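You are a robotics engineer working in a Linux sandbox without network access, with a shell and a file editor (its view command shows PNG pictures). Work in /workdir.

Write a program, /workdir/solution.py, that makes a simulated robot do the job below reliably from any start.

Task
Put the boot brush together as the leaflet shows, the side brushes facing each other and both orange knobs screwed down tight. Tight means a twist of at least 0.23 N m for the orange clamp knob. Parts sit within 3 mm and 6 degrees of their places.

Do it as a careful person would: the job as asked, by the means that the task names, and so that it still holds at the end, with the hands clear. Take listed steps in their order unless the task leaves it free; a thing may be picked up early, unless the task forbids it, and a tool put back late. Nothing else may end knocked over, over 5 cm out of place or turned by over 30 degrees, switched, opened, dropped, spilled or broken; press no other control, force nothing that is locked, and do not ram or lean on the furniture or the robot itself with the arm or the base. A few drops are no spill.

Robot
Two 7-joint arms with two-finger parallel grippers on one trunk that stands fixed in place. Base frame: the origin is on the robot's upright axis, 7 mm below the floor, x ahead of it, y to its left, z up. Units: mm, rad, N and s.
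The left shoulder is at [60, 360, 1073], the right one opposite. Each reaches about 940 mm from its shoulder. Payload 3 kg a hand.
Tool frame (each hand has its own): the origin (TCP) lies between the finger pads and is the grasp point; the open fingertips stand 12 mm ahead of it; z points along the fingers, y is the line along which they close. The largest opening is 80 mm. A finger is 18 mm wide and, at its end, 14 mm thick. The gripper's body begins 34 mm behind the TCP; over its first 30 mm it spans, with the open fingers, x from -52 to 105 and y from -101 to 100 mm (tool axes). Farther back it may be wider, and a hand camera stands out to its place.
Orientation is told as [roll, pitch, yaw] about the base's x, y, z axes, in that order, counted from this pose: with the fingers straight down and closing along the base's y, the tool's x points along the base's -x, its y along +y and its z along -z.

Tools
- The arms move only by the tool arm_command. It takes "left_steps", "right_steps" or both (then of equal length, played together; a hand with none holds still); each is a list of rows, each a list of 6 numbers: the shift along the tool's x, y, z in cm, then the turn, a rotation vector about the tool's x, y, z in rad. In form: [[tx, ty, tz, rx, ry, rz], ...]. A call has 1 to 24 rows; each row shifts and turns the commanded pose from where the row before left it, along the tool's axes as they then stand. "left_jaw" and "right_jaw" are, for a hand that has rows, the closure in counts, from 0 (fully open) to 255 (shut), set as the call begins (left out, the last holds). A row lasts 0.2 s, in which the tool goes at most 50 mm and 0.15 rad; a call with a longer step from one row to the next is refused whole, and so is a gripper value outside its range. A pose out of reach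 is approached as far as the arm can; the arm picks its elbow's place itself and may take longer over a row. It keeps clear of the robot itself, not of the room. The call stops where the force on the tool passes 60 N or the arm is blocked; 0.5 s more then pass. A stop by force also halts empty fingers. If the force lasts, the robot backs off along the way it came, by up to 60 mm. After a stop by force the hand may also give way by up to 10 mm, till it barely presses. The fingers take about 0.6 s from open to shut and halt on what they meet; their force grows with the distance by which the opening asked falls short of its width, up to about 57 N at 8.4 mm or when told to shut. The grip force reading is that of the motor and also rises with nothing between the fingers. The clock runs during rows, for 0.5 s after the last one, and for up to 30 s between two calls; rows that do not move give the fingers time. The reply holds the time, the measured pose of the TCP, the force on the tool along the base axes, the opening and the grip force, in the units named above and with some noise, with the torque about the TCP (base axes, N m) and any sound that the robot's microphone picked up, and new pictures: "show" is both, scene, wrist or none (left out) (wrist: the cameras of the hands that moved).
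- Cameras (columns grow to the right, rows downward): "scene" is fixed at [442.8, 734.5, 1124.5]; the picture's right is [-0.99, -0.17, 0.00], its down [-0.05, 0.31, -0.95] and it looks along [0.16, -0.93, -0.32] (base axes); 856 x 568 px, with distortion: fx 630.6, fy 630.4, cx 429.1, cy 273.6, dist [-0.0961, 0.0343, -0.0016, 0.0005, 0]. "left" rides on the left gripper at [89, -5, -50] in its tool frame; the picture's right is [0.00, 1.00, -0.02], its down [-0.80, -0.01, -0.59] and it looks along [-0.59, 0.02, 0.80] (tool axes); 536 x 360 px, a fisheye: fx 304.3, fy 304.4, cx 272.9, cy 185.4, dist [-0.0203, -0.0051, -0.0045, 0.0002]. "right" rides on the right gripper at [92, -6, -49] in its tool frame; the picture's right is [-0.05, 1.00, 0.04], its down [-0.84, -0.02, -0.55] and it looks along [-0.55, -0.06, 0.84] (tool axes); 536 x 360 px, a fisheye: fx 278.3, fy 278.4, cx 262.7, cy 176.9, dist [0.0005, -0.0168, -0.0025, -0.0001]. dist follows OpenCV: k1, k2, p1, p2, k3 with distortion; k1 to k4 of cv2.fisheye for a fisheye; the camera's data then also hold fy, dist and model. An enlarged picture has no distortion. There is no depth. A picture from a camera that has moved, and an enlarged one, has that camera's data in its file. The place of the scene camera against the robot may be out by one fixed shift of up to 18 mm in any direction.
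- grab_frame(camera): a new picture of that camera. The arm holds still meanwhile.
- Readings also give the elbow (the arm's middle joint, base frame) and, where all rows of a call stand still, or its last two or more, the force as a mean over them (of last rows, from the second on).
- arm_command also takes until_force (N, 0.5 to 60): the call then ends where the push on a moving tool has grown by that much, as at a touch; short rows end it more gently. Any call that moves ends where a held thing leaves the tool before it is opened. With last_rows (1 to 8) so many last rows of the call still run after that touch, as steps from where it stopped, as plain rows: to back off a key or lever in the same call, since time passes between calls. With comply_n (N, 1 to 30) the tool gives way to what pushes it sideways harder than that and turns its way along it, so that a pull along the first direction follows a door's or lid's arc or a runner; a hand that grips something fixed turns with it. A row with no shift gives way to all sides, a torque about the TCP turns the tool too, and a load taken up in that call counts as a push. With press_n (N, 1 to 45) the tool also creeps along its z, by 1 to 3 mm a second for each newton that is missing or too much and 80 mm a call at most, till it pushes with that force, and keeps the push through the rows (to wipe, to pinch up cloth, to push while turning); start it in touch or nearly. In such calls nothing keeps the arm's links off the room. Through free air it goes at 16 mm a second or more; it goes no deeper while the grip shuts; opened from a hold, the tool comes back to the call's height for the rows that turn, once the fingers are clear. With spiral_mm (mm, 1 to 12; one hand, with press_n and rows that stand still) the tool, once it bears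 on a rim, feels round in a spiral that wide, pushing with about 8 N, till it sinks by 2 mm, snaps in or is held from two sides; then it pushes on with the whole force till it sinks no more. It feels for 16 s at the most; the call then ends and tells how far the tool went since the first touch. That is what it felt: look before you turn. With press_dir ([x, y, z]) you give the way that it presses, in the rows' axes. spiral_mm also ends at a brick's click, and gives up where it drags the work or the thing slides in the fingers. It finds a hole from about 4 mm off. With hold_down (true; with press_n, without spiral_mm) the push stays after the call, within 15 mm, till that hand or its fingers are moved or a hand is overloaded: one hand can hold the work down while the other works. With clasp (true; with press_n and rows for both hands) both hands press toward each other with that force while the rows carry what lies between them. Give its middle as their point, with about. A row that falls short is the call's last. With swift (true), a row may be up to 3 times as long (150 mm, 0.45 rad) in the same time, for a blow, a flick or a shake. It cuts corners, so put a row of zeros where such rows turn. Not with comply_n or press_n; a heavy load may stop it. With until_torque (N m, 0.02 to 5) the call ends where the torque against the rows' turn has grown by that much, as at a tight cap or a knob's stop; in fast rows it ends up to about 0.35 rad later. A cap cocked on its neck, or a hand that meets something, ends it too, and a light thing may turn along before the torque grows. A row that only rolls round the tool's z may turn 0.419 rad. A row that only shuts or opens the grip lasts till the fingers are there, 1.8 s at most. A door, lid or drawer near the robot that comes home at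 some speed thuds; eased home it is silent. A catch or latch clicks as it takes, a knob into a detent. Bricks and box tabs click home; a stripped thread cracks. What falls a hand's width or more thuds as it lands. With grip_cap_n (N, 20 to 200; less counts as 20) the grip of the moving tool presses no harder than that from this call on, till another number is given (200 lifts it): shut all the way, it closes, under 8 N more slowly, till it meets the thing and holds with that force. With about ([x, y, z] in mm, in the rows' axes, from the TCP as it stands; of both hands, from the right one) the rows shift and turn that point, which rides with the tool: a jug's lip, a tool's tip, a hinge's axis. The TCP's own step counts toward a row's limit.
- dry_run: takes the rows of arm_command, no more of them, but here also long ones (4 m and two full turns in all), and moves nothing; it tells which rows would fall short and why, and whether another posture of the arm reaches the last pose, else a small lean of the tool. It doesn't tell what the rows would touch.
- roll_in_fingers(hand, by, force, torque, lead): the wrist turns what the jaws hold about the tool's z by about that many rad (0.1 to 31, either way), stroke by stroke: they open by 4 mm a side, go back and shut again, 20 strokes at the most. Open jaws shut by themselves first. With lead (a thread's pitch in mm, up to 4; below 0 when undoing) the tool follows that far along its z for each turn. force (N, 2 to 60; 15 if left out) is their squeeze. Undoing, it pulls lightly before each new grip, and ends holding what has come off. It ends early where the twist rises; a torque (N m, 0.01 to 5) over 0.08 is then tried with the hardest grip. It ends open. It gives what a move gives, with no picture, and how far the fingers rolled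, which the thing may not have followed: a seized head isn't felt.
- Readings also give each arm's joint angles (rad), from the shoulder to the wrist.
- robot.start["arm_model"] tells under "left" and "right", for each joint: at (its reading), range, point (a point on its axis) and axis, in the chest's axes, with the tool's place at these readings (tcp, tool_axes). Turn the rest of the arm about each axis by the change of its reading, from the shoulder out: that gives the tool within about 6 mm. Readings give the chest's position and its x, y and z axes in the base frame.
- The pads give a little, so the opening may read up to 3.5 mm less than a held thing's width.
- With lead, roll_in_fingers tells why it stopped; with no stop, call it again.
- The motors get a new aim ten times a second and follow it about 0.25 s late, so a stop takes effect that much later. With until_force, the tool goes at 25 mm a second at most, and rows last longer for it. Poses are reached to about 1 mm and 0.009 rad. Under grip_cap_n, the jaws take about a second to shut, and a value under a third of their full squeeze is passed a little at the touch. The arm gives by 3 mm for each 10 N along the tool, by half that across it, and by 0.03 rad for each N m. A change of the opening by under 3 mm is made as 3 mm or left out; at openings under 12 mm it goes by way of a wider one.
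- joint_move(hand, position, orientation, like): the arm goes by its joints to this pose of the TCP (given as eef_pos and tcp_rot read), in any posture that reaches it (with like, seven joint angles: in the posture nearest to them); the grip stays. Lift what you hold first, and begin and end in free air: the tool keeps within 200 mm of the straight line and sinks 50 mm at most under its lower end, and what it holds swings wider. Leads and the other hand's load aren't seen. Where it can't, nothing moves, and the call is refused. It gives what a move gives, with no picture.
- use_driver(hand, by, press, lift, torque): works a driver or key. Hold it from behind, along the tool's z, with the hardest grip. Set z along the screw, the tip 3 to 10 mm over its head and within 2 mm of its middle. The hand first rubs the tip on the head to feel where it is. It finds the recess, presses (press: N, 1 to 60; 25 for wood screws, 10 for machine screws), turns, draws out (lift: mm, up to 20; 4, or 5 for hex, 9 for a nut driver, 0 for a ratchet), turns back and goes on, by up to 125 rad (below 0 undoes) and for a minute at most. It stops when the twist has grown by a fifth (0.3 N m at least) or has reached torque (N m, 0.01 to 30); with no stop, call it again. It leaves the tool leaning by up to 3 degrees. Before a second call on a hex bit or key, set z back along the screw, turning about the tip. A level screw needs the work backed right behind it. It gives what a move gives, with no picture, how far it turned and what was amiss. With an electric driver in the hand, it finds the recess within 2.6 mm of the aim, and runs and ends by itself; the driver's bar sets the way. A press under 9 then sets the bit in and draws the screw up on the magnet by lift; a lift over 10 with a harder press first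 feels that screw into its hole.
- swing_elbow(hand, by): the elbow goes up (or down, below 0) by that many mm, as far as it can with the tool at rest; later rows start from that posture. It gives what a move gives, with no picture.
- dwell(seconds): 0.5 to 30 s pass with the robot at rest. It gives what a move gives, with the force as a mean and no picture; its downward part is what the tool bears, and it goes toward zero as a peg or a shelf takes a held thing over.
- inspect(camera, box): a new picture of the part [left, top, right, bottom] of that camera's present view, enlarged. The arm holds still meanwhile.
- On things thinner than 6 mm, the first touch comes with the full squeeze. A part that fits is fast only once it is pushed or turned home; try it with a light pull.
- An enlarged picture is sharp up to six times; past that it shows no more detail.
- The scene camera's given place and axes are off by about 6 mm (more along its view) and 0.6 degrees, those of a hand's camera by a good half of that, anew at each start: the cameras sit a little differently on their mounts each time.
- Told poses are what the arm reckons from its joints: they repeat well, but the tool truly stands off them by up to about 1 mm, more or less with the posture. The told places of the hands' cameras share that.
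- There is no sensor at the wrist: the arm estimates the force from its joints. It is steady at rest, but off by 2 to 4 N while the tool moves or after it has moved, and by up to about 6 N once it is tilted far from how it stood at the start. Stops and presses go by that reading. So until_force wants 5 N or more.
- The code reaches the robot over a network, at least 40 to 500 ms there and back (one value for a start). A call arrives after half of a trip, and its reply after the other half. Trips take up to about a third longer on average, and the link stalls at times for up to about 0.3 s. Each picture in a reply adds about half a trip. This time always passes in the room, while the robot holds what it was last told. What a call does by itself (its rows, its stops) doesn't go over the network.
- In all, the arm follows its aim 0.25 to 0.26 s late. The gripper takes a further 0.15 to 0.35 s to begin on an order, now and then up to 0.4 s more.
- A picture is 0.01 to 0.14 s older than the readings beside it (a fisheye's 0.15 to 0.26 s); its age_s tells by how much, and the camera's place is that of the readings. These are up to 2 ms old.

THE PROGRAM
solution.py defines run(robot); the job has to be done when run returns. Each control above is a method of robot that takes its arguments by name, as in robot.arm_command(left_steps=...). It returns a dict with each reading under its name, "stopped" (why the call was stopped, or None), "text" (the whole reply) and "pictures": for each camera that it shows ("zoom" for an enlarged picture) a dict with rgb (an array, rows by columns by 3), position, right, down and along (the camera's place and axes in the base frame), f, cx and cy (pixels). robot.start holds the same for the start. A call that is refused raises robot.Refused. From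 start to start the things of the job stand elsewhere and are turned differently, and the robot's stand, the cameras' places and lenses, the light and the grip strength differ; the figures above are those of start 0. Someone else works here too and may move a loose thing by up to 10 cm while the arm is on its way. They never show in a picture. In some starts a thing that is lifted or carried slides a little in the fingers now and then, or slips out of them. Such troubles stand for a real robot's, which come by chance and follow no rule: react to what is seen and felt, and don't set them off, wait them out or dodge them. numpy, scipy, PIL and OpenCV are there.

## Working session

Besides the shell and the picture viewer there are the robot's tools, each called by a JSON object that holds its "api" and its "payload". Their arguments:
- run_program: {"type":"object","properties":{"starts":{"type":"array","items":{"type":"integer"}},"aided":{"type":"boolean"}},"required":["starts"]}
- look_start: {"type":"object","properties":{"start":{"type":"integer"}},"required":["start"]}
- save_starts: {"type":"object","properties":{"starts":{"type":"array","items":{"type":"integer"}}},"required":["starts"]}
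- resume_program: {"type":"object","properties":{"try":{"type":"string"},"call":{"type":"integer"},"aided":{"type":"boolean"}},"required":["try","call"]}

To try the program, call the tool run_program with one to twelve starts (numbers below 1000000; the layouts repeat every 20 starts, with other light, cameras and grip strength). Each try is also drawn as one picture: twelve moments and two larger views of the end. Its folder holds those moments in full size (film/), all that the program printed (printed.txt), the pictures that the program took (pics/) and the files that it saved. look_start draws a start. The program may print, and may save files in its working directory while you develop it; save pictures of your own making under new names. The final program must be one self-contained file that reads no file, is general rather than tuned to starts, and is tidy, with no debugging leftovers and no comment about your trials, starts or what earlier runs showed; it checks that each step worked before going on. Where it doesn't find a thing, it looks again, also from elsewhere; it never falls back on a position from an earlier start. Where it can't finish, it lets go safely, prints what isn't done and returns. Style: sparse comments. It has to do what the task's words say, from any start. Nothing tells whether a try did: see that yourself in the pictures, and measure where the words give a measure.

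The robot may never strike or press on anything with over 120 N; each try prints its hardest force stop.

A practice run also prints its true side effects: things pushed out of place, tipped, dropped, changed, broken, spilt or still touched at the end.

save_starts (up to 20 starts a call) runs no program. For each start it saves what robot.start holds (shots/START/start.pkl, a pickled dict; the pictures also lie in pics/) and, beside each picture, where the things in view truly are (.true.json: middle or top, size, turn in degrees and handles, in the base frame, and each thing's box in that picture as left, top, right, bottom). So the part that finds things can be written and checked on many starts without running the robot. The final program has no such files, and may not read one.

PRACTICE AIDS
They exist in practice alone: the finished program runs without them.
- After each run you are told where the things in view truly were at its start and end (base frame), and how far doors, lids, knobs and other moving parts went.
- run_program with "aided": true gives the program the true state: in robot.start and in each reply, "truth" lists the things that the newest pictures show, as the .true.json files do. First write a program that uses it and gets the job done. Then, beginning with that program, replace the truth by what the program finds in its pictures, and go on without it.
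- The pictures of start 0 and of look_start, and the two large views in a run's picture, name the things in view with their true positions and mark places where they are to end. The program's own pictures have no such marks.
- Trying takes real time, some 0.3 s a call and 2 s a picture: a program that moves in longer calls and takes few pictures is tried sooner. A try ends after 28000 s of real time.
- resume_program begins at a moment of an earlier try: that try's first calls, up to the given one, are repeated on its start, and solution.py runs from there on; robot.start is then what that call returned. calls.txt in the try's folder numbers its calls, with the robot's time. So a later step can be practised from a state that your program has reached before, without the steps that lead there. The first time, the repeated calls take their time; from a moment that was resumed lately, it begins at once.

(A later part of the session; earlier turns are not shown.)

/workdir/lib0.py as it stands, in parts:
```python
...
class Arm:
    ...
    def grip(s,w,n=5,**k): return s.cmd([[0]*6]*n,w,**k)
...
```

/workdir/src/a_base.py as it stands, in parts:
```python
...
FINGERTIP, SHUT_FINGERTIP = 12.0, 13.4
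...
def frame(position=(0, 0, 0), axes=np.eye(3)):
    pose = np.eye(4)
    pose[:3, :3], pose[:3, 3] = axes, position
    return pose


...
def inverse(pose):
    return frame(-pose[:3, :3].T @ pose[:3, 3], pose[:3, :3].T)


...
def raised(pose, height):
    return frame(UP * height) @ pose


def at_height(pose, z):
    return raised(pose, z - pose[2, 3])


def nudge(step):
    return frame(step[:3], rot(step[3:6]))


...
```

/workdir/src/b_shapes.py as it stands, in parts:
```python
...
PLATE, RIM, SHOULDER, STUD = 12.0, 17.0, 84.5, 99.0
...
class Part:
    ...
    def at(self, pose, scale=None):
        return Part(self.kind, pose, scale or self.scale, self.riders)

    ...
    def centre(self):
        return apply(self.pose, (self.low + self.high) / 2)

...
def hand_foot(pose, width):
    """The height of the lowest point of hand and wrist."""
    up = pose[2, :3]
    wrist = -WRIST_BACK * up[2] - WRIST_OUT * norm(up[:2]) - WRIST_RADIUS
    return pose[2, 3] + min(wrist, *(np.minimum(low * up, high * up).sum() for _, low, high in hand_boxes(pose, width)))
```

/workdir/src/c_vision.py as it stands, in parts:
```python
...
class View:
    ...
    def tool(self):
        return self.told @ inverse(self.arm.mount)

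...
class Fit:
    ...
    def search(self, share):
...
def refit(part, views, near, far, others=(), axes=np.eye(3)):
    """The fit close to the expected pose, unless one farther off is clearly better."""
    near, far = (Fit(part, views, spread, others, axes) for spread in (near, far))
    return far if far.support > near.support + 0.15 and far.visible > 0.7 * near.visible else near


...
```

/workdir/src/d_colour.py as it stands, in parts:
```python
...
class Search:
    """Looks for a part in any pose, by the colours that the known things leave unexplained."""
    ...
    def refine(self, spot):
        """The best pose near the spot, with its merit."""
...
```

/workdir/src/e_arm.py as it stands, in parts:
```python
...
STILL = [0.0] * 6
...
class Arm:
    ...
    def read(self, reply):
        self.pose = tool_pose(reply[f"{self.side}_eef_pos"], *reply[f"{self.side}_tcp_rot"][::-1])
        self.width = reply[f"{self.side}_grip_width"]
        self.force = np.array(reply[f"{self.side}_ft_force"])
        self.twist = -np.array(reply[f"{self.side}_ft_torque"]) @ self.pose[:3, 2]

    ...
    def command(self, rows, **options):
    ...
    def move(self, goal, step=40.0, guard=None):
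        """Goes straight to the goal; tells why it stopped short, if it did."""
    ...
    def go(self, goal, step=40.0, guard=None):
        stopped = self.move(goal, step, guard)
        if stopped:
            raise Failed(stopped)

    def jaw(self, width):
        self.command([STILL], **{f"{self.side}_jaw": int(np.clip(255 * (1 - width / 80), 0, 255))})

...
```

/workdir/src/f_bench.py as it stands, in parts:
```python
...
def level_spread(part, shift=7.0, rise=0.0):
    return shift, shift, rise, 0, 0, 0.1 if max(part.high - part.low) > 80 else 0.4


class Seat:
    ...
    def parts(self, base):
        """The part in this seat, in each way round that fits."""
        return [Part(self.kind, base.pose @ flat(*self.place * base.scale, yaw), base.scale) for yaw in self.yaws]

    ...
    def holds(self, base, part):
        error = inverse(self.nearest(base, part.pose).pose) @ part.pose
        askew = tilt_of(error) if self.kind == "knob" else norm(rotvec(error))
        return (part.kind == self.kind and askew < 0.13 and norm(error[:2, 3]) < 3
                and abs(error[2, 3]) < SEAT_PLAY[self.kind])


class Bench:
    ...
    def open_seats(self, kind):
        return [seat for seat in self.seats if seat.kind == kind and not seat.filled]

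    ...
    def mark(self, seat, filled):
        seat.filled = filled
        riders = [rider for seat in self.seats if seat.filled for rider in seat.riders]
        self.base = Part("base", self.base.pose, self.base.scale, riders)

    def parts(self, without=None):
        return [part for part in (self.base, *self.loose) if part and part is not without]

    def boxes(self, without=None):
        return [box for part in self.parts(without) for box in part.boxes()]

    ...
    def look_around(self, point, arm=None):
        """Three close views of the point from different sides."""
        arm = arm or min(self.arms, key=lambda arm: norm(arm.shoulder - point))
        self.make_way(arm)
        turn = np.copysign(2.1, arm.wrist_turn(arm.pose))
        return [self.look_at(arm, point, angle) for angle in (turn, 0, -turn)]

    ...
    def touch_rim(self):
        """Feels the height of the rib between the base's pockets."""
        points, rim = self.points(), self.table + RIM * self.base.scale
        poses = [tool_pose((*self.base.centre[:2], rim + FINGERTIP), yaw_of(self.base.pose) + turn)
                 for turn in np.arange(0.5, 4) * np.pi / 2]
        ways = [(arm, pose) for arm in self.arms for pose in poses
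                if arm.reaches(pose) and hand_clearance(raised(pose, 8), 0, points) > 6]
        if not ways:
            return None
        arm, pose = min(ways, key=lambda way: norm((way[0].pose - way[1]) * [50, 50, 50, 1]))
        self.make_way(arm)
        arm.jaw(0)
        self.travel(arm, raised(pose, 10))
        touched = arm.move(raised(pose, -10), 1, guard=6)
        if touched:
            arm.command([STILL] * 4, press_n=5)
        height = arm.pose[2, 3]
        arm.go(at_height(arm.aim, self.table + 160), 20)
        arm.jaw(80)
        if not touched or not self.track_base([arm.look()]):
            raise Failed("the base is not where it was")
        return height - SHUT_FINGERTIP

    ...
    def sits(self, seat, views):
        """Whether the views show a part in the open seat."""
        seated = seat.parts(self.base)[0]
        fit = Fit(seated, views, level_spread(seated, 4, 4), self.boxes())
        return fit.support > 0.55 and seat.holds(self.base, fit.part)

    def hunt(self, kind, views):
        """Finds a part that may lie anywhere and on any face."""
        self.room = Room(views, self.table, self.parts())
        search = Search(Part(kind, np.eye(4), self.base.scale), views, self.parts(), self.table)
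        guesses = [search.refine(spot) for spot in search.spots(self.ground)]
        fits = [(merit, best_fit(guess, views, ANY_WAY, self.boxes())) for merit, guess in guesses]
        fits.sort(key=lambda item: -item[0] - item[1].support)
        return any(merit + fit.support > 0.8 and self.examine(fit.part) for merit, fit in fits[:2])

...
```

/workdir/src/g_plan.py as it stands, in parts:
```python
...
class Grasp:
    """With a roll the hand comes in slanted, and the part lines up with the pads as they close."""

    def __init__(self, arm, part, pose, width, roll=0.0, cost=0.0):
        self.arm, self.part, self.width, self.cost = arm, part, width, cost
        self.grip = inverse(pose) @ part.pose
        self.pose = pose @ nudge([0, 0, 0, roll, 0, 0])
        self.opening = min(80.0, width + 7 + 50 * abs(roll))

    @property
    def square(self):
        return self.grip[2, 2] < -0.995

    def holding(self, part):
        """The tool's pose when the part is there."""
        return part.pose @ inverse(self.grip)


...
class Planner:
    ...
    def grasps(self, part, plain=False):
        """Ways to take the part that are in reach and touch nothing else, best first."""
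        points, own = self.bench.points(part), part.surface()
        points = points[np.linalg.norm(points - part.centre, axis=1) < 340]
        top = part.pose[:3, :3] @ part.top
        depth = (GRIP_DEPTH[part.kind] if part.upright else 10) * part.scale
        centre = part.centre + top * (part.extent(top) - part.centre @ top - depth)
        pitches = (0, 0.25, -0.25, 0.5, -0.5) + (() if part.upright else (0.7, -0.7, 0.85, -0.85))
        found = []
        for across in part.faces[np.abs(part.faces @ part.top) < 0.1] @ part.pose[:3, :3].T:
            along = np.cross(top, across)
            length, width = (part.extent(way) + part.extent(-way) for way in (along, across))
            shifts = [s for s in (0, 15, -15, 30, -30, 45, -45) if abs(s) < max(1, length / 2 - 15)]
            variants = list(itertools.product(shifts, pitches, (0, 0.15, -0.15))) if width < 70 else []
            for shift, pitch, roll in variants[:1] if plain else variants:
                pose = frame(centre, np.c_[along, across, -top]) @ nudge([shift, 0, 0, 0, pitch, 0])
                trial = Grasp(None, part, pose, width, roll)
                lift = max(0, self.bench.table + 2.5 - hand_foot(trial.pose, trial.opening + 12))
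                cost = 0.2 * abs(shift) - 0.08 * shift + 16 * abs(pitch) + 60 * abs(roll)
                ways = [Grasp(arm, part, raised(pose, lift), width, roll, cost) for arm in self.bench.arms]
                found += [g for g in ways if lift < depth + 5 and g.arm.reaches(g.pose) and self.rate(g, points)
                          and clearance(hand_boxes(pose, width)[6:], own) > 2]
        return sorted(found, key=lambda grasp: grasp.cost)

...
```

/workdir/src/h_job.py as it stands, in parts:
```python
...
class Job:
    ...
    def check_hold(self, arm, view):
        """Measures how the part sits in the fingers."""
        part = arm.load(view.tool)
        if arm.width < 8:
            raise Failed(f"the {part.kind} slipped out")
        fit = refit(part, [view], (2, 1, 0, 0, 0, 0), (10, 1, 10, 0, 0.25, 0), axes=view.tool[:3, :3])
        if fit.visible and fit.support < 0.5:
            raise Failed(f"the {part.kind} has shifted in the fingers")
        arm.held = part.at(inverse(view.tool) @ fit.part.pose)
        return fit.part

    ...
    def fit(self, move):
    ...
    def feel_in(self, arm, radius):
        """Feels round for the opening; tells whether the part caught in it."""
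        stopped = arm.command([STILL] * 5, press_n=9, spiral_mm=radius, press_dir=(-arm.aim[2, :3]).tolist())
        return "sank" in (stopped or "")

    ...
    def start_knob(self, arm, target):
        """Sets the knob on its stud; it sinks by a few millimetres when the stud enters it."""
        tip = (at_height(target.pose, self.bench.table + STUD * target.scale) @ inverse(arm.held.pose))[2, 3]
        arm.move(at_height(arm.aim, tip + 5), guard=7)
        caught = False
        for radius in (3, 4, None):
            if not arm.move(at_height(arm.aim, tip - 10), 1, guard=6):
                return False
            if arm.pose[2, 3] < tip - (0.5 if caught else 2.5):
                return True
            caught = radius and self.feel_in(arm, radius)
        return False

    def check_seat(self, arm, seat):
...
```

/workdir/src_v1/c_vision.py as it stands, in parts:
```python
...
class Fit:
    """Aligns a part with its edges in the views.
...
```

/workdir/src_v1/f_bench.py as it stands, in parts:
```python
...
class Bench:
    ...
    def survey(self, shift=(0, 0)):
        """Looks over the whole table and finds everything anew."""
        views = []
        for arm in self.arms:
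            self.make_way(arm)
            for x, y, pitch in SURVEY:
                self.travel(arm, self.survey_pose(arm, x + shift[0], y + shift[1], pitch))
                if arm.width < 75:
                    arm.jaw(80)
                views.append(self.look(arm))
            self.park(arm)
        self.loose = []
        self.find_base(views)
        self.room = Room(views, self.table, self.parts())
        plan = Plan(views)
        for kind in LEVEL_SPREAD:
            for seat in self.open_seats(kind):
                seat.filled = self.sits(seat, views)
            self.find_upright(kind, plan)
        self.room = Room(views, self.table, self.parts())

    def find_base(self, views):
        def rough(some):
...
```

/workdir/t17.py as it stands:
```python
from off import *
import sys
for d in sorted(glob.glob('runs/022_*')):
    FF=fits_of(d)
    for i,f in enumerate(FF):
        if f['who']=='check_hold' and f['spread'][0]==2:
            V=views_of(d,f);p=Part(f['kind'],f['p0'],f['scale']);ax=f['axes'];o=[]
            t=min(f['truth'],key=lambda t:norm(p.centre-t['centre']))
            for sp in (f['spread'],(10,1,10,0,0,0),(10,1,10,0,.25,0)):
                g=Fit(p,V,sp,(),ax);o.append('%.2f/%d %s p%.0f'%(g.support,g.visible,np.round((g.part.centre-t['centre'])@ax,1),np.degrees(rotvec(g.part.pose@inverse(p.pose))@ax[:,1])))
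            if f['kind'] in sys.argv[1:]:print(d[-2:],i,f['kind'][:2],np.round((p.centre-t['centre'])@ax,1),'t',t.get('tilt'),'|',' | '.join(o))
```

```bash
cd /workdir && python3 - <<'E'
def sub(f,*pairs):
    s=open(f).read()
    for a,b in pairs:
        assert s.count(a)==1,(f,a,s.count(a))
        s=s.replace(a,b)
    open(f,'w').write(s)
open('ed.py','w').write('''def sub(f,*pairs):
    f='/workdir/src/'+[x for x in __import__('os').listdir('/workdir/src') if x.startswith(f+'_')][0] if len(f)==1 else f
    s=open(f).read()
    for a,b in pairs:
        assert s.count(a)==1,(f,a,s.count(a))
        s=s.replace(a,b)
    open(f,'w').write(s)
''')
sub('src/g_plan.py',
('''    """With a roll the hand comes in slanted, and the part lines up with the pads as they close."""

    def __init__(self, arm, part, pose, width, roll=0.0, cost=0.0):
        self.arm, self.part, self.width, self.cost = arm, part, width, cost
        self.grip = inverse(pose) @ part.pose
        self.pose = pose @ nudge([0, 0, 0, roll, 0, 0])
        self.opening = min(80.0, width + 7 + 50 * abs(roll))
''','''    def __init__(self, arm, part, pose, width, cost=0.0):
        self.arm, self.part, self.pose, self.width, self.cost = arm, part, pose, width, cost
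        self.grip = inverse(pose) @ part.pose
        self.opening = min(80.0, width + 7 + 50 * abs(self.grip[1, :3] @ part.top))
'''),
('''                pose = frame(centre, np.c_[along, across, -top]) @ nudge([shift, 0, 0, 0, pitch, 0])
                trial = Grasp(None, part, pose, width, roll)
                lift = max(0, self.bench.table + 2.5 - hand_foot(trial.pose, trial.opening + 12))
''','''                pose = frame(centre, np.c_[along, across, -top]) @ nudge([shift, 0, 0, 0, pitch, 0])
                pose = pose @ nudge([0, 0, 0, roll, 0, 0])
                lift = max(0, self.bench.table + 2.5 - hand_foot(pose, Grasp(None, part, pose, width).opening + 12))
'''),
("raised(pose, lift), width, roll, cost)","raised(pose, lift), width, cost)"))
sub('src/e_arm.py',
('''    def jaw(self''','''    def touch(self, goal):
        """Feels its way toward the goal and bears lightly on what it meets; tells whether it met anything."""
        met = self.move(goal, 1, guard=6) is not None
        if met:
            self.command([STILL] * 4, press_n=5)
        return met

    def jaw(self'''))
sub('src/f_bench.py',
('''        touched = arm.move(raised(pose, -10), 1, guard=6)
        if touched:
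            arm.command([STILL] * 4, press_n=5)
''','''        touched = arm.touch(raised(pose, -10))
'''),
("rim + FINGERTIP)","rim + SHUT_FINGERTIP)"),
('''        fit = Fit(seated, views, level_spread(seated, 4, 4), self.boxes())
        return fit.support > 0.55 and seat.holds(self.base, fit.part)
''','''        fit = refit(seated, views, level_spread(seated, 1.5, 2), level_spread(seated, 5, 6), self.boxes())
        merit = Search(seated, views, self.parts(), self.table).merit(fit.part)
        return fit.support > 0.45 and merit > 0 and seat.holds(self.base, fit.part)
'''),
('''        """Finds a part that may lie anywhere and on any face."""''','''        """Finds a part that may be in a seat, or lie anywhere and on any face."""'''),
('''        guesses = [search.refine(spot)''','''        for seat in self.open_seats(kind):
            seated = seat.parts(self.base)[0]
            if kind != "knob" and search.merit(seated) > -0.1 and self.sits(seat, self.look_around(seated.centre)):
                self.mark(seat, True)
                return True
        guesses = [search.refine(spot)'''))
sub('src/h_job.py',
('''(2, 1, 0, 0, 0, 0), (10, 1, 10, 0, 0.25, 0), axes=view.tool[:3, :3])
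        if fit.visible and fit.support < 0.5:''','''(6, 1, 10, 0, 0, 0), (10, 1, 10, 0, 0.25, 0), axes=view.tool[:3, :3])
        if fit.visible and fit.support < 0.35:'''),
('''        """Sets the knob on its stud; it sinks by a few millimetres when the stud enters it."""
        tip = (at_height(target.pose, self.bench.table + STUD * target.scale) @ inverse(arm.held.pose))[2, 3]
        arm.move(at_height(arm.aim, tip + 5), guard=7)
        caught = False
        for radius in (3, 4, None):
            if not arm.move(at_height(arm.aim, tip - 10), 1, guard=6):
                return False
            if arm.pose[2, 3] < tip - (0.5 if caught else 2.5):
                return True
            caught = radius and self.feel_in(arm, radius)
        return False
''','''        """Sets the knob on its stud, which has entered when the knob sinks deeper than it does off centre."""
        tip = at_height(target.pose, self.bench.table + STUD * target.scale) @ inverse(arm.held.pose)
        aside = tip @ frame((0, 5, 0))
        arm.move(raised(aside, 6), guard=7)
        if not arm.touch(raised(aside, -8)):
            return False
        level = arm.pose[2, 3]
        arm.held = arm.held.at(inverse(at_height(tip, level)) @ tip @ arm.held.pose)
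        arm.go(at_height(aside, level + 4))
        arm.go(at_height(tip, level + 4))
        if not arm.touch(at_height(tip, level - 12)):
            return False
        for radius in (3, 4):
            if arm.pose[2, 3] > level - 1.5:
                self.feel_in(arm, radius)
        return level - 8 < arm.pose[2, 3] < level - 1.5
'''))
E
./build.sh dev; python3 t17.py "tread brush" "side brush" | sed 's/  */ /g; s/\[ /[/g' | cut -d'|' -f1,3 | paste - - ; time python3 t6.py 2>&1 | cut -c1-200
```

```text
t1 56 tr [-0.3 0.3 -1.7] t 0 | 1.00/21 [-0.6 0.1 -1.8] p-0 	t1 64 tr [0.2 0.1 -2.4] t 0 | 1.00/21 [-0.1 -0. -1.9] p-0 
t1 88 si [-0.3 -0.1 -1.9] t 0 | 0.86/42 [0.2 -0.6 -3.8] p0 	t1 92 si [-1.8 1.3 -2.9] t 0 | 0.87/46 [-0.9 1. -3.4] p0 
t1 100 si [-0.3 0.6 -2.4] t 0 | 1.00/26 [0.9 0.9 -4. ] p0 	15 58 tr [-0.1 -0.2 -6.1] t 1 | 1.00/21 [0.1 -0.3 0. ] p-0 
15 66 tr [0.4 -0.4 -0.3] t 0 | 1.00/21 [0.3 -0.4 -0.3] p0 	15 123 si [-0.2 0.3 0.7] t 0 | 0.96/24 [1.1 0.8 -2.6] p0 
15 131 si [0.3 0. -1.3] t 0 | 1.00/62 [0.7 -0.1 -2.5] p0 	17 57 tr [-0.5 -0.2 -1.9] t 0 | 1.00/21 [-0.3 -0.4 -1.1] p0 
17 65 tr [-0.3 -0.6 -1.3] t 0 | 1.00/21 [-0.4 -0.6 -0.8] p-0 	17 89 si [-0.3 -0.3 1.8] t 0 | 0.97/61 [0.1 0.1 -1.6] p0 
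17 97 si [0. -0.4 0.8] t 1 | 1.00/61 [-0.2 -0.1 -1.6] p0 	t2 63 tr [-0.8 1. -6.7] t 0 | 1.00/21 [-0.7 0.9 -0.1] p0 
t2 71 tr [-1.3 0.6 -0.8] t 0 | 1.00/21 [-1.6 0.3 -0.1] p0 	t2 162 si [-0.6 0.9 -0.8] t 0 | 0.83/47 [0.1 1.8 -3.2] p0 
t2 170 si [-1.1 -1.4 -0.1] t 9 | 0.59/51 [-0.3 -1.3 0.1] p0 	t2 178 si [-0.5 -0. -0.2] t 0 | 0.86/43 [0.5 0.9 -3.1] p-0 
t2 182 si [-2.4 -1.2 -0.3] t 0 | 0.68/47 [-1.4 -0.5 -1.3] p0 	t4 75 tr [-0.7 0.7 -2. ] t 0 | 1.00/21 [-0.7 1. -0.8] p-0 
t4 83 tr [-0.8 0.7 -1.8] t 0 | 1.00/21 [-0.4 0.4 -0.4] p0 	t5 56 tr [0.6 -0.4 -1.3] t 0 | 1.00/21 [0.3 0.1 -1.3] p0 
t5 64 tr [-0.9 0.3 -1.8] t 0 | 1.00/21 [-1.3 1. -1.7] p0 	t5 88 si [0. -0.9 -0.8] t 0 | 0.97/39 [-0.4 -0.7 -1.3] p0 
t5 96 si [-0. 0.8 -1.9] t 0 | 0.99/73 [0.3 1.7 -3.2] p0 	t6 93 tr [-0.1 -1. -1.9] t 0 | 1.00/21 [-0.4 -0.4 -2.3] p-0 
t6 138 tr [-1.6 -0.8 -2.1] t 0 | 1.00/21 [-1.3 -0.2 -2.2] p0 	t6 176 si [-0.9 -0.1 -2.3] t 0 | 0.75/59 [-0.2 0.8 -4.4] p-0 
t6 184 si [-0.9 0.2 -2.1] t 0 | 0.89/88 [-0.5 0.8 -4. ] p0 	t6 188 si [0. 1.3 -3.5] t 0 | 0.85/88 [0.1 1.3 -3.5] p-0 
t7 57 tr [-0.2 -0.2 -1.1] t 0 | 1.00/21 [-0.6 -0.6 -0.5] p-0 	t7 65 tr [0.2 0.6 -1.5] t 0 | 1.00/21 [-0.1 0.5 -1. ] p0 
0 tR5 tR2 BASE[-36. -16.] rR2 rR2 sR2 sR4 kL1 kR3 4s
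1 tL1 tR3 rL2 rR2 sR2 sL8/0.25* sL1 kR1 kL8/0.50* kL-0 3s
2 tL1 tR6 rR4 rL5/0.25* rL1 sR3 sR15 kR1 kL9/0.50* kL1 4s
3 tR0 tR3 rR0 rL3 sR-0 sL3 kR1 kL2 2s
4 tL2 tR3 rR0 rL3* rR5 sR1 sR6 kR1 kL5/0.25* kL1 3s
5 tR3 tL10 rL3 rL4 sL2 sR10 kR2 kL4 3s
6 tR4 tL2 rR2 rL2 sR3 sR13* sR6 kR1 kR6/0.25* kL5 5s
7 tL4 tR11 rR2 rR3 sR1 sR2 kL6/0.25* kL2 kR10/0.50* kR1 3s
8 tR2 tL7 rR1 rL2 sL3 sL5/0.25* sL5 kR2 kL17/0.50* kL6 5s
9 tR1 tL1 rR1 rL2 sR3 sL10/0.50* sL3 kR2 kL3 3s
10 tR1 tL2 rR1 rL5/0.25* rL-2 sR3 sL6 kL1 kR1 4s
11 tR0 tL2 rL3 rR3 sL1 sL3 kR1 kL3 2s
12 tR3 tL25/0.29* tL5 rR2 rL3 sR3 sL11 kR4 kL22/0.15* kL0 3s
13 tL1 tR3 rR0 rL0 sL2 sR6 kL1 kR1 2s
14 tL1 tR1 rR-1 rL5 sR3 sL3 kR5 kR11/0.50* kL14 3s
15 tR1 tR5 rR0 rL16/0.50* rR4 sR0 sR10 kR-1 kL7/0.25* kR5 4s
16 tL1 tR2 rR1 rR4 sL1 sR3 kL0 kR14/0.15* kR3 2s
17 tL2 tL5 rR1 rL7/0.25* rL5 sR12 sR17/0.15* sR2 kR0 kR9 3s
18 tR4 tL4 rR-0 rL2 sL11 sR11 kR2 kL1 4s
19 tL-0 tL2 rL0 rL5 sR3 sL13 kL1 kL5 2s
real	1m6.426s
user	1m13.566s
sys	0m0.493s
```

{"api": "run_program", "payload": {"starts": [100,103,4,6,7,108,109,110,112,114,15,116], "aided": true}}

```text
start 100: the program ran to its end; ended at 129 s after 63 calls; force stops 0; side effects: none; picture: runs/025_start100/film.png
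truly, at the start (base frame, mm): boot brush base middle [710.0, 14.0, 794.0], turned -10.0 degrees; flat tread brush middle [418.0, -134.0, 766.0], turned 88.0 degrees; black riser middle [612.0, -140.0, 768.0], turned -179.0 degrees; dark side brush middle [492.0, 99.0, 762.0], turned 97.0 degrees; flat tread brush middle [483.0, -203.0, 766.0], turned 76.0 degrees; black riser middle [747.0, -145.0, 768.0], turned -32.0 degrees; dark side brush middle [692.0, -247.0, 762.0], turned -1.0 degrees; orange clamp knob middle [497.0, 247.0, 755.0], turned -51.0 degrees; orange clamp knob middle [481.0, -33.0, 755.0], turned -58.0 degrees; silver stud middle [587.0, 364.0, 769.0], turned -84.0 degrees; red heel stud middle [582.0, 409.0, 772.0], turned -84.0 degrees; long stud block middle [580.0, 431.0, 756.0], turned -84.0 degrees; silver stud middle [578.0, 453.0, 769.0], turned -84.0 degrees
truly, at the end (base frame, mm): boot brush base middle [710.0, 14.0, 794.0], turned -10.0 degrees; flat tread brush middle [418.0, -134.0, 766.0], turned 88.0 degrees; black riser middle [612.0, -140.0, 768.0], turned -179.0 degrees; dark side brush middle [492.0, 99.0, 762.0], turned 97.0 degrees; flat tread brush middle [706.0, -17.0, 778.0], turned 170.0 degrees; black riser middle [747.0, -145.0, 768.0], turned -32.0 degrees; dark side brush middle [692.0, -247.0, 762.0], turned -1.0 degrees; orange clamp knob middle [497.0, 247.0, 755.0], turned -51.0 degrees; orange clamp knob middle [481.0, -33.0, 755.0], turned -58.0 degrees; boot brush leaflet middle [948.0, -101.0, 888.0], turned -100.0 degrees; red heel stud middle [582.0, 409.0, 772.0], turned -84.0 degrees; silver stud middle [578.0, 453.0, 769.0], turned -84.0 degrees; silver stud middle [587.0, 364.0, 769.0], turned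 -84.0 degrees; silver stud middle [573.0, 498.0, 769.0], turned -84.0 degrees; long stud block middle [580.0, 431.0, 756.0], turned -84.0 degrees; short stud block middle [527.0, 614.0, 756.0], turned -112.0 degrees
truly, parts that move: light switch rocker turns from -7 (shut) to 7 (open) degrees: 7 at the start, 7 to 7 on the way, 7 at the end
1 ^^^^^^^^^
TypeError: 'NoneType' object is not subscriptable

start 103: the program ran to its end; ended at 140 s after 61 calls; force stops 0; side effects: none; picture: runs/025_start103/film.png
truly, at the start (base frame, mm): boot brush base middle [612.0, -75.0, 793.0], turned -92.0 degrees; flat tread brush middle [410.0, -55.0, 764.0], turned 35.0 degrees; black riser middle [563.0, 85.0, 766.0], turned 112.0 degrees; dark side brush middle [695.0, 152.0, 761.0], turned 172.0 degrees; flat tread brush middle [469.0, -305.0, 764.0], turned -8.0 degrees; black riser middle [564.0, -262.0, 766.0], turned 6.0 degrees; dark side brush middle [632.0, -353.0, 761.0], turned 75.0 degrees; orange clamp knob middle [419.0, 147.0, 753.0], turned -14.0 degrees; orange clamp knob middle [410.0, -223.0, 753.0], turned -7.0 degrees; silver stud middle [482.0, 335.0, 767.0], turned -67.0 degrees; red heel stud middle [465.0, 377.0, 770.0], turned -67.0 degrees; long stud block middle [456.0, 398.0, 754.0], turned -67.0 degrees; silver stud middle [447.0, 418.0, 767.0], turned -67.0 degrees
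truly, at the end (base frame, mm): boot brush base middle [612.0, -75.0, 793.0], turned -92.0 degrees; flat tread brush middle [410.0, -55.0, 764.0], turned 35.0 degrees; black riser middle [563.0, 85.0, 766.0], turned 112.0 degrees; dark side brush middle [695.0, 152.0, 761.0], turned 172.0 degrees; flat tread brush middle [580.0, -74.0, 776.0], turned -92.0 degrees; black riser middle [564.0, -262.0, 766.0], turned 6.0 degrees; dark side brush middle [632.0, -353.0, 761.0], turned 75.0 degrees; orange clamp knob middle [419.0, 147.0, 753.0], turned -14.0 degrees; orange clamp knob middle [410.0, -223.0, 753.0], turned -7.0 degrees; boot brush leaflet middle [857.0, -67.0, 876.0], turned -89.0 degrees; red heel stud middle [465.0, 377.0, 770.0], turned -67.0 degrees; silver stud middle [447.0, 418.0, 767.0], turned -67.0 degrees; silver stud middle [430.0, 460.0, 767.0], turned -67.0 degrees; silver stud middle [482.0, 335.0, 767.0], turned -67.0 degrees; long stud block middle [456.0, 398.0, 754.0], turned -67.0 degrees; short stud block middle [524.0, 623.0, 767.0], turned -96.0 degrees
1 ^^^^^^^^^
TypeError: 'NoneType' object is not subscriptable

start 4: the program ran to its end; ended at 132 s after 62 calls; force stops 0; side effects: none; picture: runs/025_start4/film.png
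truly, at the start (base frame, mm): boot brush base middle [711.0, -88.0, 781.0], turned 87.0 degrees; flat tread brush middle [701.0, 166.0, 753.0], turned -33.0 degrees; black riser middle [528.0, 183.0, 754.0], turned -125.0 degrees; dark side brush middle [507.0, 87.0, 749.0], turned -174.0 degrees; flat tread brush middle [746.0, -281.0, 753.0], turned -138.0 degrees; black riser middle [611.0, -311.0, 754.0], turned 122.0 degrees; dark side brush middle [552.0, -201.0, 749.0], turned 118.0 degrees; orange clamp knob middle [561.0, 253.0, 742.0], turned 48.0 degrees; orange clamp knob middle [470.0, -236.0, 742.0], turned -144.0 degrees; silver stud middle [632.0, 367.0, 756.0], turned -59.0 degrees; red heel stud middle [609.0, 406.0, 759.0], turned -59.0 degrees; long stud block middle [598.0, 425.0, 743.0], turned -59.0 degrees; silver stud middle [586.0, 445.0, 756.0], turned -59.0 degrees
truly, at the end (base frame, mm): boot brush base middle [711.0, -88.0, 781.0], turned 87.0 degrees; flat tread brush middle [681.0, -87.0, 764.0], turned -93.0 degrees; black riser middle [528.0, 183.0, 754.0], turned -125.0 degrees; dark side brush middle [507.0, 87.0, 749.0], turned -174.0 degrees; flat tread brush middle [746.0, -281.0, 753.0], turned -138.0 degrees; black riser middle [611.0, -311.0, 754.0], turned 122.0 degrees; dark side brush middle [552.0, -201.0, 749.0], turned 118.0 degrees; orange clamp knob middle [561.0, 253.0, 742.0], turned 48.0 degrees; orange clamp knob middle [470.0, -236.0, 742.0], turned -144.0 degrees; boot brush leaflet middle [947.0, -103.0, 873.0], turned -93.0 degrees; silver stud middle [632.0, 367.0, 756.0], turned -59.0 degrees
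1 ^^^^^^^^^
TypeError: 'NoneType' object is not subscriptable

start 6: the program ran to its end; ended at 294 s after 145 calls; force stops 0; side effects: none; picture: runs/025_start6/film.png
truly, at the start (base frame, mm): boot brush base middle [743.0, -73.0, 786.0], turned -107.0 degrees; flat tread brush middle [582.0, -14.0, 758.0], turned 82.0 degrees; black riser middle [524.0, 156.0, 759.0], turned 149.0 degrees; dark side brush middle [558.0, -175.0, 754.0], turned -177.0 degrees; flat tread brush middle [734.0, 240.0, 758.0], turned -82.0 degrees; black riser middle [728.0, -262.0, 759.0], turned 9.0 degrees; dark side brush middle [839.0, -286.0, 754.0], turned 38.0 degrees; orange clamp knob middle [627.0, -206.0, 747.0], turned -94.0 degrees; orange clamp knob middle [639.0, -268.0, 747.0], turned -178.0 degrees; silver stud middle [569.0, 338.0, 761.0], turned -117.0 degrees; red heel stud middle [590.0, 378.0, 763.0], turned -117.0 degrees; long stud block middle [600.0, 398.0, 748.0], turned -117.0 degrees; silver stud middle [610.0, 418.0, 761.0], turned -117.0 degrees; silver stud middle [631.0, 458.0, 761.0], turned -117.0 degrees; short stud block middle [591.0, 588.0, 748.0], turned -91.0 degrees
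truly, at the end (base frame, mm): boot brush base middle [732.0, -79.0, 786.0], turned -103.0 degrees; flat tread brush middle [702.0, -72.0, 769.0], turned 77.0 degrees; black riser middle [524.0, 156.0, 759.0], turned 149.0 degrees; dark side brush middle [558.0, -175.0, 754.0], turned -177.0 degrees; flat tread brush middle [734.0, 240.0, 758.0], turned -82.0 degrees; black riser middle [728.0, -262.0, 759.0], turned 9.0 degrees; dark side brush middle [839.0, -286.0, 754.0], turned 38.0 degrees; orange clamp knob middle [627.0, -206.0, 747.0], turned -94.0 degrees; orange clamp knob middle [639.0, -268.0, 747.0], turned -178.0 degrees; boot brush leaflet middle [1031.0, -129.0, 873.0], turned -91.0 degrees; silver stud middle [569.0, 338.0, 761.0], turned -117.0 degrees; red heel stud middle [590.0, 378.0, 763.0], turned -117.0 degrees; silver stud middle [610.0, 418.0, 761.0], turned -117.0 degrees; long stud block middle [600.0, 398.0, 748.0], turned -117.0 degrees; silver stud middle [631.0, 458.0, 761.0], turned -117.0 degrees; short stud block middle [591.0, 588.0, 748.0], turned -91.0 degrees
3 the right arm fell short of its goal; ^^^^^^^^^
TypeError: 'NoneType' object is not subscriptable

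start 7: the program ran to its end; ended at 137 s after 62 calls; force stops 0; side effects: none; picture: runs/025_start7/film.png
truly, at the start (base frame, mm): boot brush base middle [676.0, -72.0, 789.0], turned 81.0 degrees; flat tread brush middle [496.0, 64.0, 762.0], turned -94.0 degrees; black riser middle [419.0, 0.0, 763.0], turned 25.0 degrees; dark side brush middle [520.0, -230.0, 758.0], turned -176.0 degrees; flat tread brush middle [657.0, 178.0, 762.0], turned 88.0 degrees; black riser middle [462.0, -104.0, 763.0], turned -64.0 degrees; dark side brush middle [428.0, -271.0, 758.0], turned 153.0 degrees; orange clamp knob middle [544.0, 193.0, 751.0], turned -165.0 degrees; orange clamp knob middle [646.0, -224.0, 751.0], turned 167.0 degrees; silver stud middle [509.0, 243.0, 765.0], turned -51.0 degrees; red heel stud middle [480.0, 278.0, 768.0], turned -51.0 degrees; boot brush leaflet middle [929.0, -43.0, 871.0], turned -81.0 degrees; long stud block middle [466.0, 295.0, 752.0], turned -51.0 degrees; silver stud middle [452.0, 313.0, 765.0], turned -51.0 degrees
truly, at the end (base frame, mm): boot brush base middle [676.0, -72.0, 789.0], turned 81.0 degrees; flat tread brush middle [496.0, 64.0, 762.0], turned -94.0 degrees; black riser middle [419.0, 0.0, 763.0], turned 25.0 degrees; dark side brush middle [520.0, -230.0, 758.0], turned -176.0 degrees; flat tread brush middle [646.0, -68.0, 773.0], turned 81.0 degrees; black riser middle [462.0, -104.0, 763.0], turned -64.0 degrees; dark side brush middle [428.0, -271.0, 758.0], turned 153.0 degrees; orange clamp knob middle [544.0, 193.0, 751.0], turned -165.0 degrees; orange clamp knob middle [646.0, -224.0, 751.0], turned 167.0 degrees; boot brush leaflet middle [929.0, -43.0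, 871.0], turned -81.0 degrees; silver stud middle [509.0, 243.0, 765.0], turned -51.0 degrees; red heel stud middle [480.0, 278.0, 768.0], turned -51.0 degrees; long stud block middle [466.0, 295.0, 752.0], turned -51.0 degrees; silver stud middle [452.0, 313.0, 765.0], turned -51.0 degrees
1 ^^^^^^^^^
TypeError: 'NoneType' object is not subscriptable

start 108: the program ran to its end; ended at 116 s after 61 calls; force stops 0; side effects: none; picture: runs/025_start108/film.png
truly, at the start (base frame, mm): boot brush base middle [655.0, -3.0, 793.0], turned -88.0 degrees; flat tread brush middle [575.0, 203.0, 764.0], turned 63.0 degrees; black riser middle [450.0, 132.0, 765.0], turned -165.0 degrees; dark side brush middle [729.0, 304.0, 760.0], turned 55.0 degrees; flat tread brush middle [509.0, -247.0, 764.0], turned -118.0 degrees; black riser middle [651.0, -221.0, 765.0], turned 2.0 degrees; dark side brush middle [479.0, 2.0, 760.0], turned -89.0 degrees; orange clamp knob middle [621.0, 300.0, 752.0], turned 79.0 degrees; orange clamp knob middle [439.0, -160.0, 752.0], turned -80.0 degrees; silver stud middle [521.0, 348.0, 766.0], turned -75.0 degrees; red heel stud middle [510.0, 391.0, 769.0], turned -75.0 degrees; long stud block middle [504.0, 413.0, 753.0], turned -75.0 degrees; silver stud middle [498.0, 435.0, 766.0], turned -75.0 degrees; silver stud middle [486.0, 478.0, 766.0], turned -75.0 degrees
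truly, at the end (base frame, mm): boot brush base middle [655.0, -3.0, 793.0], turned -88.0 degrees; flat tread brush middle [575.0, 203.0, 764.0], turned 63.0 degrees; black riser middle [450.0, 132.0, 765.0], turned -165.0 degrees; dark side brush middle [729.0, 304.0, 760.0], turned 55.0 degrees; flat tread brush middle [622.0, -3.0, 776.0], turned -88.0 degrees; black riser middle [651.0, -221.0, 765.0], turned 2.0 degrees; dark side brush middle [479.0, 2.0, 760.0], turned -89.0 degrees; orange clamp knob middle [621.0, 300.0, 752.0], turned 79.0 degrees; orange clamp knob middle [439.0, -160.0, 752.0], turned -80.0 degrees; boot brush leaflet middle [893.0, -36.0, 877.0], turned -96.0 degrees; red heel stud middle [510.0, 391.0, 769.0], turned -75.0 degrees; silver stud middle [498.0, 435.0, 766.0], turned -75.0 degrees; silver stud middle [486.0, 478.0, 766.0], turned -75.0 degrees; silver stud middle [521.0, 348.0, 766.0], turned -75.0 degrees; long stud block middle [504.0, 413.0, 753.0], turned -75.0 degrees; short stud block middle [612.0, 676.0, 753.0], turned -134.0 degrees
truly, parts that move: light switch rocker turns from -7 (shut) to 7 (open) degrees: 7 at the start, 7 to 7 on the way, 7 at the end
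1 ^^^^^^^^^
TypeError: 'NoneType' object is not subscriptable

start 109: the program ran to its end; ended at 111 s after 61 calls; force stops 0; side effects: none; picture: runs/025_start109/film.png
truly, at the start (base frame, mm): boot brush base middle [680.0, 35.0, 788.0], turned -133.0 degrees; flat tread brush middle [740.0, -208.0, 760.0], turned 18.0 degrees; black riser middle [479.0, 163.0, 762.0], turned 17.0 degrees; dark side brush middle [494.0, -72.0, 756.0], turned -24.0 degrees; flat tread brush middle [717.0, 228.0, 760.0], turned -31.0 degrees; black riser middle [536.0, -240.0, 762.0], turned 58.0 degrees; dark side brush middle [588.0, 349.0, 756.0], turned 116.0 degrees; orange clamp knob middle [403.0, -40.0, 749.0], turned -21.0 degrees; orange clamp knob middle [410.0, -142.0, 749.0], turned 68.0 degrees; red heel stud middle [447.0, 486.0, 766.0], turned -139.0 degrees; silver stud middle [413.0, 456.0, 763.0], turned -139.0 degrees; silver stud middle [481.0, 515.0, 763.0], turned -139.0 degrees; long stud block middle [464.0, 501.0, 750.0], turned -139.0 degrees; silver stud middle [515.0, 545.0, 763.0], turned -139.0 degrees
truly, at the end (base frame, mm): boot brush base middle [680.0, 35.0, 788.0], turned -133.0 degrees; flat tread brush middle [657.0, 56.0, 772.0], turned -133.0 degrees; black riser middle [479.0, 163.0, 762.0], turned 17.0 degrees; dark side brush middle [494.0, -72.0, 756.0], turned -24.0 degrees; flat tread brush middle [717.0, 228.0, 760.0], turned -31.0 degrees; black riser middle [536.0, -240.0, 762.0], turned 58.0 degrees; dark side brush middle [588.0, 349.0, 756.0], turned 116.0 degrees; orange clamp knob middle [403.0, -40.0, 749.0], turned -21.0 degrees; orange clamp knob middle [410.0, -142.0, 749.0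], turned 68.0 degrees; boot brush leaflet middle [923.0, 107.0, 876.0], turned -92.0 degrees; red heel stud middle [447.0, 486.0, 766.0], turned -139.0 degrees; silver stud middle [413.0, 456.0, 763.0], turned -139.0 degrees; silver stud middle [481.0, 515.0, 763.0], turned -139.0 degrees; silver stud middle [515.0, 545.0, 763.0], turned -139.0 degrees; long stud block middle [464.0, 501.0, 750.0], turned -139.0 degrees; short stud block middle [477.0, 702.0, 750.0], turned -101.0 degrees
truly, parts that move: light switch rocker turns from -7 (shut) to 7 (open) degrees: 7 at the start, 7 to 7 on the way, 7 at the end
1 ^^^^^^^^^
TypeError: 'NoneType' object is not subscriptable

start 110: the program ran to its end; ended at 143 s after 61 calls; force stops 0; side effects: none; picture: runs/025_start110/film.png
truly, at the start (base frame, mm): boot brush base middle [607.0, 10.0, 785.0], turned 10.0 degrees; flat tread brush middle [547.0, -169.0, 755.0], turned 164.0 degrees; black riser middle [580.0, 324.0, 757.0], turned -147.0 degrees; dark side brush middle [664.0, 162.0, 751.0], turned 106.0 degrees; flat tread brush middle [510.0, 238.0, 755.0], turned 87.0 degrees; black riser middle [434.0, -162.0, 757.0], turned 84.0 degrees; dark side brush middle [410.0, -60.0, 751.0], turned -59.0 degrees; orange clamp knob middle [396.0, 251.0, 744.0], turned -118.0 degrees; orange clamp knob middle [365.0, -153.0, 744.0], turned -113.0 degrees; silver stud middle [415.0, 437.0, 758.0], turned -134.0 degrees; red heel stud middle [446.0, 470.0, 760.0], turned -134.0 degrees; silver stud middle [477.0, 502.0, 758.0], turned -134.0 degrees; long stud block middle [462.0, 486.0, 745.0], turned -134.0 degrees; silver stud middle [508.0, 535.0, 758.0], turned -134.0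 degrees; boot brush leaflet middle [851.0, -4.0, 869.0], turned -94.0 degrees
truly, at the end (base frame, mm): boot brush base middle [607.0, 10.0, 785.0], turned 10.0 degrees; flat tread brush middle [601.0, 42.0, 767.0], turned 11.0 degrees; black riser middle [580.0, 324.0, 757.0], turned -147.0 degrees; dark side brush middle [664.0, 162.0, 751.0], turned 106.0 degrees; flat tread brush middle [510.0, 238.0, 755.0], turned 87.0 degrees; black riser middle [434.0, -162.0, 757.0], turned 84.0 degrees; dark side brush middle [410.0, -60.0, 751.0], turned -59.0 degrees; orange clamp knob middle [396.0, 251.0, 744.0], turned -118.0 degrees; orange clamp knob middle [365.0, -153.0, 744.0], turned -113.0 degrees; boot brush leaflet middle [851.0, -4.0, 869.0], turned -94.0 degrees; red heel stud middle [446.0, 470.0, 760.0], turned -134.0 degrees; silver stud middle [415.0, 437.0, 758.0], turned -134.0 degrees; silver stud middle [477.0, 502.0, 758.0], turned -134.0 degrees; silver stud middle [508.0, 535.0, 758.0], turned -134.0 degrees; long stud block middle [462.0, 486.0, 745.0], turned -134.0 degrees; short stud block middle [501.0, 714.0, 745.0], turned -92.0 degrees
1 ^^^^^^^^^
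TypeError: 'NoneType' object is not subscriptable

start 112: the program ran to its end; ended at 113 s after 61 calls; force stops 0; side effects: none; picture: runs/025_start112/film.png
truly, at the start (base frame, mm): boot brush base middle [672.0, 97.0, 788.0], turned -68.0 degrees; flat tread brush middle [635.0, 387.0, 761.0], turned -46.0 degrees; black riser middle [812.0, 139.0, 762.0], turned -2.0 degrees; dark side brush middle [492.0, 337.0, 757.0], turned 178.0 degrees; flat tread brush middle [640.0, -98.0, 761.0], turned -57.0 degrees; black riser middle [789.0, -186.0, 762.0], turned -135.0 degrees; dark side brush middle [484.0, -127.0, 757.0], turned -140.0 degrees; orange clamp knob middle [666.0, 259.0, 750.0], turned -45.0 degrees; orange clamp knob middle [748.0, -90.0, 750.0], turned 95.0 degrees; silver stud middle [555.0, 494.0, 764.0], turned -70.0 degrees; red heel stud middle [539.0, 537.0, 767.0], turned -70.0 degrees; long stud block middle [532.0, 558.0, 751.0], turned -70.0 degrees; silver stud middle [524.0, 579.0, 764.0], turned -70.0 degrees; silver stud middle [509.0, 621.0, 764.0], turned -70.0 degrees
truly, at the end (base frame, mm): boot brush base middle [672.0, 97.0, 788.0], turned -68.0 degrees; flat tread brush middle [635.0, 387.0, 761.0], turned -46.0 degrees; black riser middle [812.0, 139.0, 762.0], turned -2.0 degrees; dark side brush middle [492.0, 337.0, 757.0], turned 178.0 degrees; flat tread brush middle [645.0, 85.0, 772.0], turned -68.0 degrees; black riser middle [789.0, -186.0, 762.0], turned -135.0 degrees; dark side brush middle [484.0, -127.0, 757.0], turned -140.0 degrees; orange clamp knob middle [666.0, 259.0, 750.0], turned -45.0 degrees; orange clamp knob middle [748.0, -90.0, 750.0], turned 95.0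 degrees; boot brush leaflet middle [943.0, 2.0, 866.0], turned -87.0 degrees; silver stud middle [555.0, 494.0, 764.0], turned -70.0 degrees; red heel stud middle [539.0, 537.0, 767.0], turned -70.0 degrees; silver stud middle [524.0, 579.0, 764.0], turned -70.0 degrees; long stud block middle [532.0, 558.0, 751.0], turned -70.0 degrees; silver stud middle [509.0, 621.0, 764.0], turned -70.0 degrees
1 ^^^^^^^^^
TypeError: 'NoneType' object is not subscriptable

start 114: the program ran to its end; ended at 114 s after 61 calls; force stops 0; side effects: none; picture: runs/025_start114/film.png
truly, at the start (base frame, mm): boot brush base middle [571.0, 4.0, 792.0], turned -100.0 degrees; flat tread brush middle [635.0, -228.0, 763.0], turned 9.0 degrees; black riser middle [689.0, 65.0, 765.0], turned 75.0 degrees; dark side brush middle [442.0, -194.0, 759.0], turned 7.0 degrees; flat tread brush middle [561.0, 250.0, 763.0], turned -5.0 degrees; black riser middle [514.0, -214.0, 765.0], turned -105.0 degrees; dark side brush middle [394.0, 74.0, 759.0], turned -133.0 degrees; orange clamp knob middle [453.0, -63.0, 752.0], turned 76.0 degrees; orange clamp knob middle [709.0, -42.0, 752.0], turned 122.0 degrees; silver stud middle [468.0, 379.0, 766.0], turned -88.0 degrees; red heel stud middle [466.0, 424.0, 769.0], turned -88.0 degrees; silver stud middle [465.0, 469.0, 766.0], turned -88.0 degrees; long stud block middle [465.0, 447.0, 753.0], turned -88.0 degrees; silver stud middle [463.0, 514.0, 766.0], turned -88.0 degrees; boot brush leaflet middle [868.0, -75.0, 877.0], turned -90.0 degrees; stud leaflet middle [879.0, 483.0, 877.0], turned -87.0 degrees
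truly, at the end (base frame, mm): boot brush base middle [571.0, 4.0, 792.0], turned -100.0 degrees; flat tread brush middle [539.0, 11.0, 775.0], turned -100.0 degrees; black riser middle [689.0, 65.0, 765.0], turned 75.0 degrees; dark side brush middle [442.0, -194.0, 759.0], turned 7.0 degrees; flat tread brush middle [561.0, 250.0, 763.0], turned -5.0 degrees; black riser middle [514.0, -214.0, 765.0], turned -105.0 degrees; dark side brush middle [394.0, 74.0, 759.0], turned -133.0 degrees; orange clamp knob middle [453.0, -63.0, 752.0], turned 76.0 degrees; orange clamp knob middle [709.0, -42.0, 752.0], turned 122.0 degrees; red heel stud middle [466.0, 424.0, 769.0], turned -88.0 degrees; silver stud middle [468.0, 379.0, 766.0], turned -88.0 degrees; silver stud middle [465.0, 469.0, 766.0], turned -88.0 degrees; boot brush leaflet middle [868.0, -75.0, 877.0], turned -90.0 degrees; silver stud middle [463.0, 514.0, 766.0], turned -88.0 degrees; long stud block middle [465.0, 447.0, 753.0], turned -88.0 degrees; short stud block middle [420.0, 634.0, 753.0], turned -89.0 degrees
1 ^^^^^^^^^
TypeError: 'NoneType' object is not subscriptable

start 15: the program ran to its end; ended at 126 s after 62 calls; force stops 0; side effects: none; picture: runs/025_start15/film.png
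truly, at the start (base frame, mm): boot brush base middle [768.0, -138.0, 791.0], turned 100.0 degrees; flat tread brush middle [570.0, 12.0, 762.0], turned -87.0 degrees; black riser middle [861.0, 49.0, 764.0], turned 0.0 degrees; dark side brush middle [721.0, 60.0, 758.0], turned -147.0 degrees; flat tread brush middle [565.0, -190.0, 762.0], turned 2.0 degrees; black riser middle [487.0, -309.0, 764.0], turned -96.0 degrees; dark side brush middle [761.0, -355.0, 758.0], turned 150.0 degrees; orange clamp knob middle [623.0, 131.0, 751.0], turned 147.0 degrees; orange clamp knob middle [502.0, -386.0, 751.0], turned -163.0 degrees; silver stud middle [588.0, 205.0, 765.0], turned -129.0 degrees; red heel stud middle [616.0, 239.0, 767.0], turned -129.0 degrees; silver stud middle [645.0, 274.0, 765.0], turned -129.0 degrees; long stud block middle [630.0, 257.0, 751.0], turned -129.0 degrees
truly, at the end (base frame, mm): boot brush base middle [768.0, -138.0, 791.0], turned 100.0 degrees; flat tread brush middle [570.0, 12.0, 762.0], turned -87.0 degrees; black riser middle [861.0, 49.0, 764.0], turned 0.0 degrees; dark side brush middle [721.0, 60.0, 758.0], turned -147.0 degrees; flat tread brush middle [736.0, -143.0, 774.0], turned 99.0 degrees; black riser middle [487.0, -309.0, 764.0], turned -96.0 degrees; dark side brush middle [761.0, -355.0, 758.0], turned 150.0 degrees; orange clamp knob middle [623.0, 131.0, 751.0], turned 147.0 degrees; orange clamp knob middle [502.0, -386.0, 751.0], turned -163.0 degrees; boot brush leaflet middle [1006.0, -155.0, 866.0], turned -99.0 degrees; silver stud middle [645.0, 274.0, 765.0], turned -129.0 degrees; silver stud middle [673.0, 309.0, 765.0], turned -129.0 degrees; red heel stud middle [616.0, 239.0, 767.0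], turned -129.0 degrees; short stud block middle [674.0, 497.0, 751.0], turned -86.0 degrees; silver stud middle [588.0, 205.0, 765.0], turned -129.0 degrees; long stud block middle [630.0, 257.0, 751.0], turned -129.0 degrees
1 ^^^^^^^^^
TypeError: 'NoneType' object is not subscriptable

start 116: the program ran to its end; ended at 154 s after 64 calls; force stops 0; side effects: none; picture: runs/025_start116/film.png
truly, at the start (base frame, mm): boot brush base middle [675.0, -22.0, 784.0], turned 97.0 degrees; flat tread brush middle [767.0, 217.0, 757.0], turned 15.0 degrees; black riser middle [504.0, 39.0, 758.0], turned -151.0 degrees; dark side brush middle [576.0, 181.0, 753.0], turned -119.0 degrees; flat tread brush middle [717.0, -222.0, 757.0], turned 46.0 degrees; black riser middle [542.0, -255.0, 758.0], turned -104.0 degrees; dark side brush middle [491.0, -169.0, 753.0], turned -2.0 degrees; orange clamp knob middle [558.0, 287.0, 746.0], turned -116.0 degrees; orange clamp knob middle [823.0, -122.0, 746.0], turned -57.0 degrees; silver stud middle [474.0, 376.0, 760.0], turned -134.0 degrees; red heel stud middle [506.0, 408.0, 763.0], turned -134.0 degrees; long stud block middle [522.0, 424.0, 747.0], turned -134.0 degrees; silver stud middle [537.0, 440.0, 760.0], turned -134.0 degrees; silver stud middle [569.0, 472.0, 760.0], turned -134.0 degrees
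truly, at the end (base frame, mm): boot brush base middle [673.0, -21.0, 784.0], turned 98.0 degrees; flat tread brush middle [643.0, -25.0, 768.0], turned -82.0 degrees; black riser middle [504.0, 39.0, 758.0], turned -151.0 degrees; dark side brush middle [576.0, 181.0, 753.0], turned -119.0 degrees; flat tread brush middle [717.0, -222.0, 757.0], turned 46.0 degrees; black riser middle [542.0, -255.0, 758.0], turned -104.0 degrees; dark side brush middle [491.0, -169.0, 753.0], turned -2.0 degrees; orange clamp knob middle [558.0, 287.0, 746.0], turned -116.0 degrees; orange clamp knob middle [823.0, -122.0, 746.0], turned -57.0 degrees; boot brush leaflet middle [980.0, -11.0, 866.0], turned -80.0 degrees; silver stud middle [474.0, 376.0, 760.0], turned -134.0 degrees; red heel stud middle [506.0, 408.0, 763.0], turned -134.0 degrees
truly, parts that move: light switch rocker turns from -7 (shut) to 7 (open) degrees: 7 at the start, 7 to 7 on the way, 7 at the end
1 ^^^^^^^^^
TypeError: 'NoneType' object is not subscriptable
```

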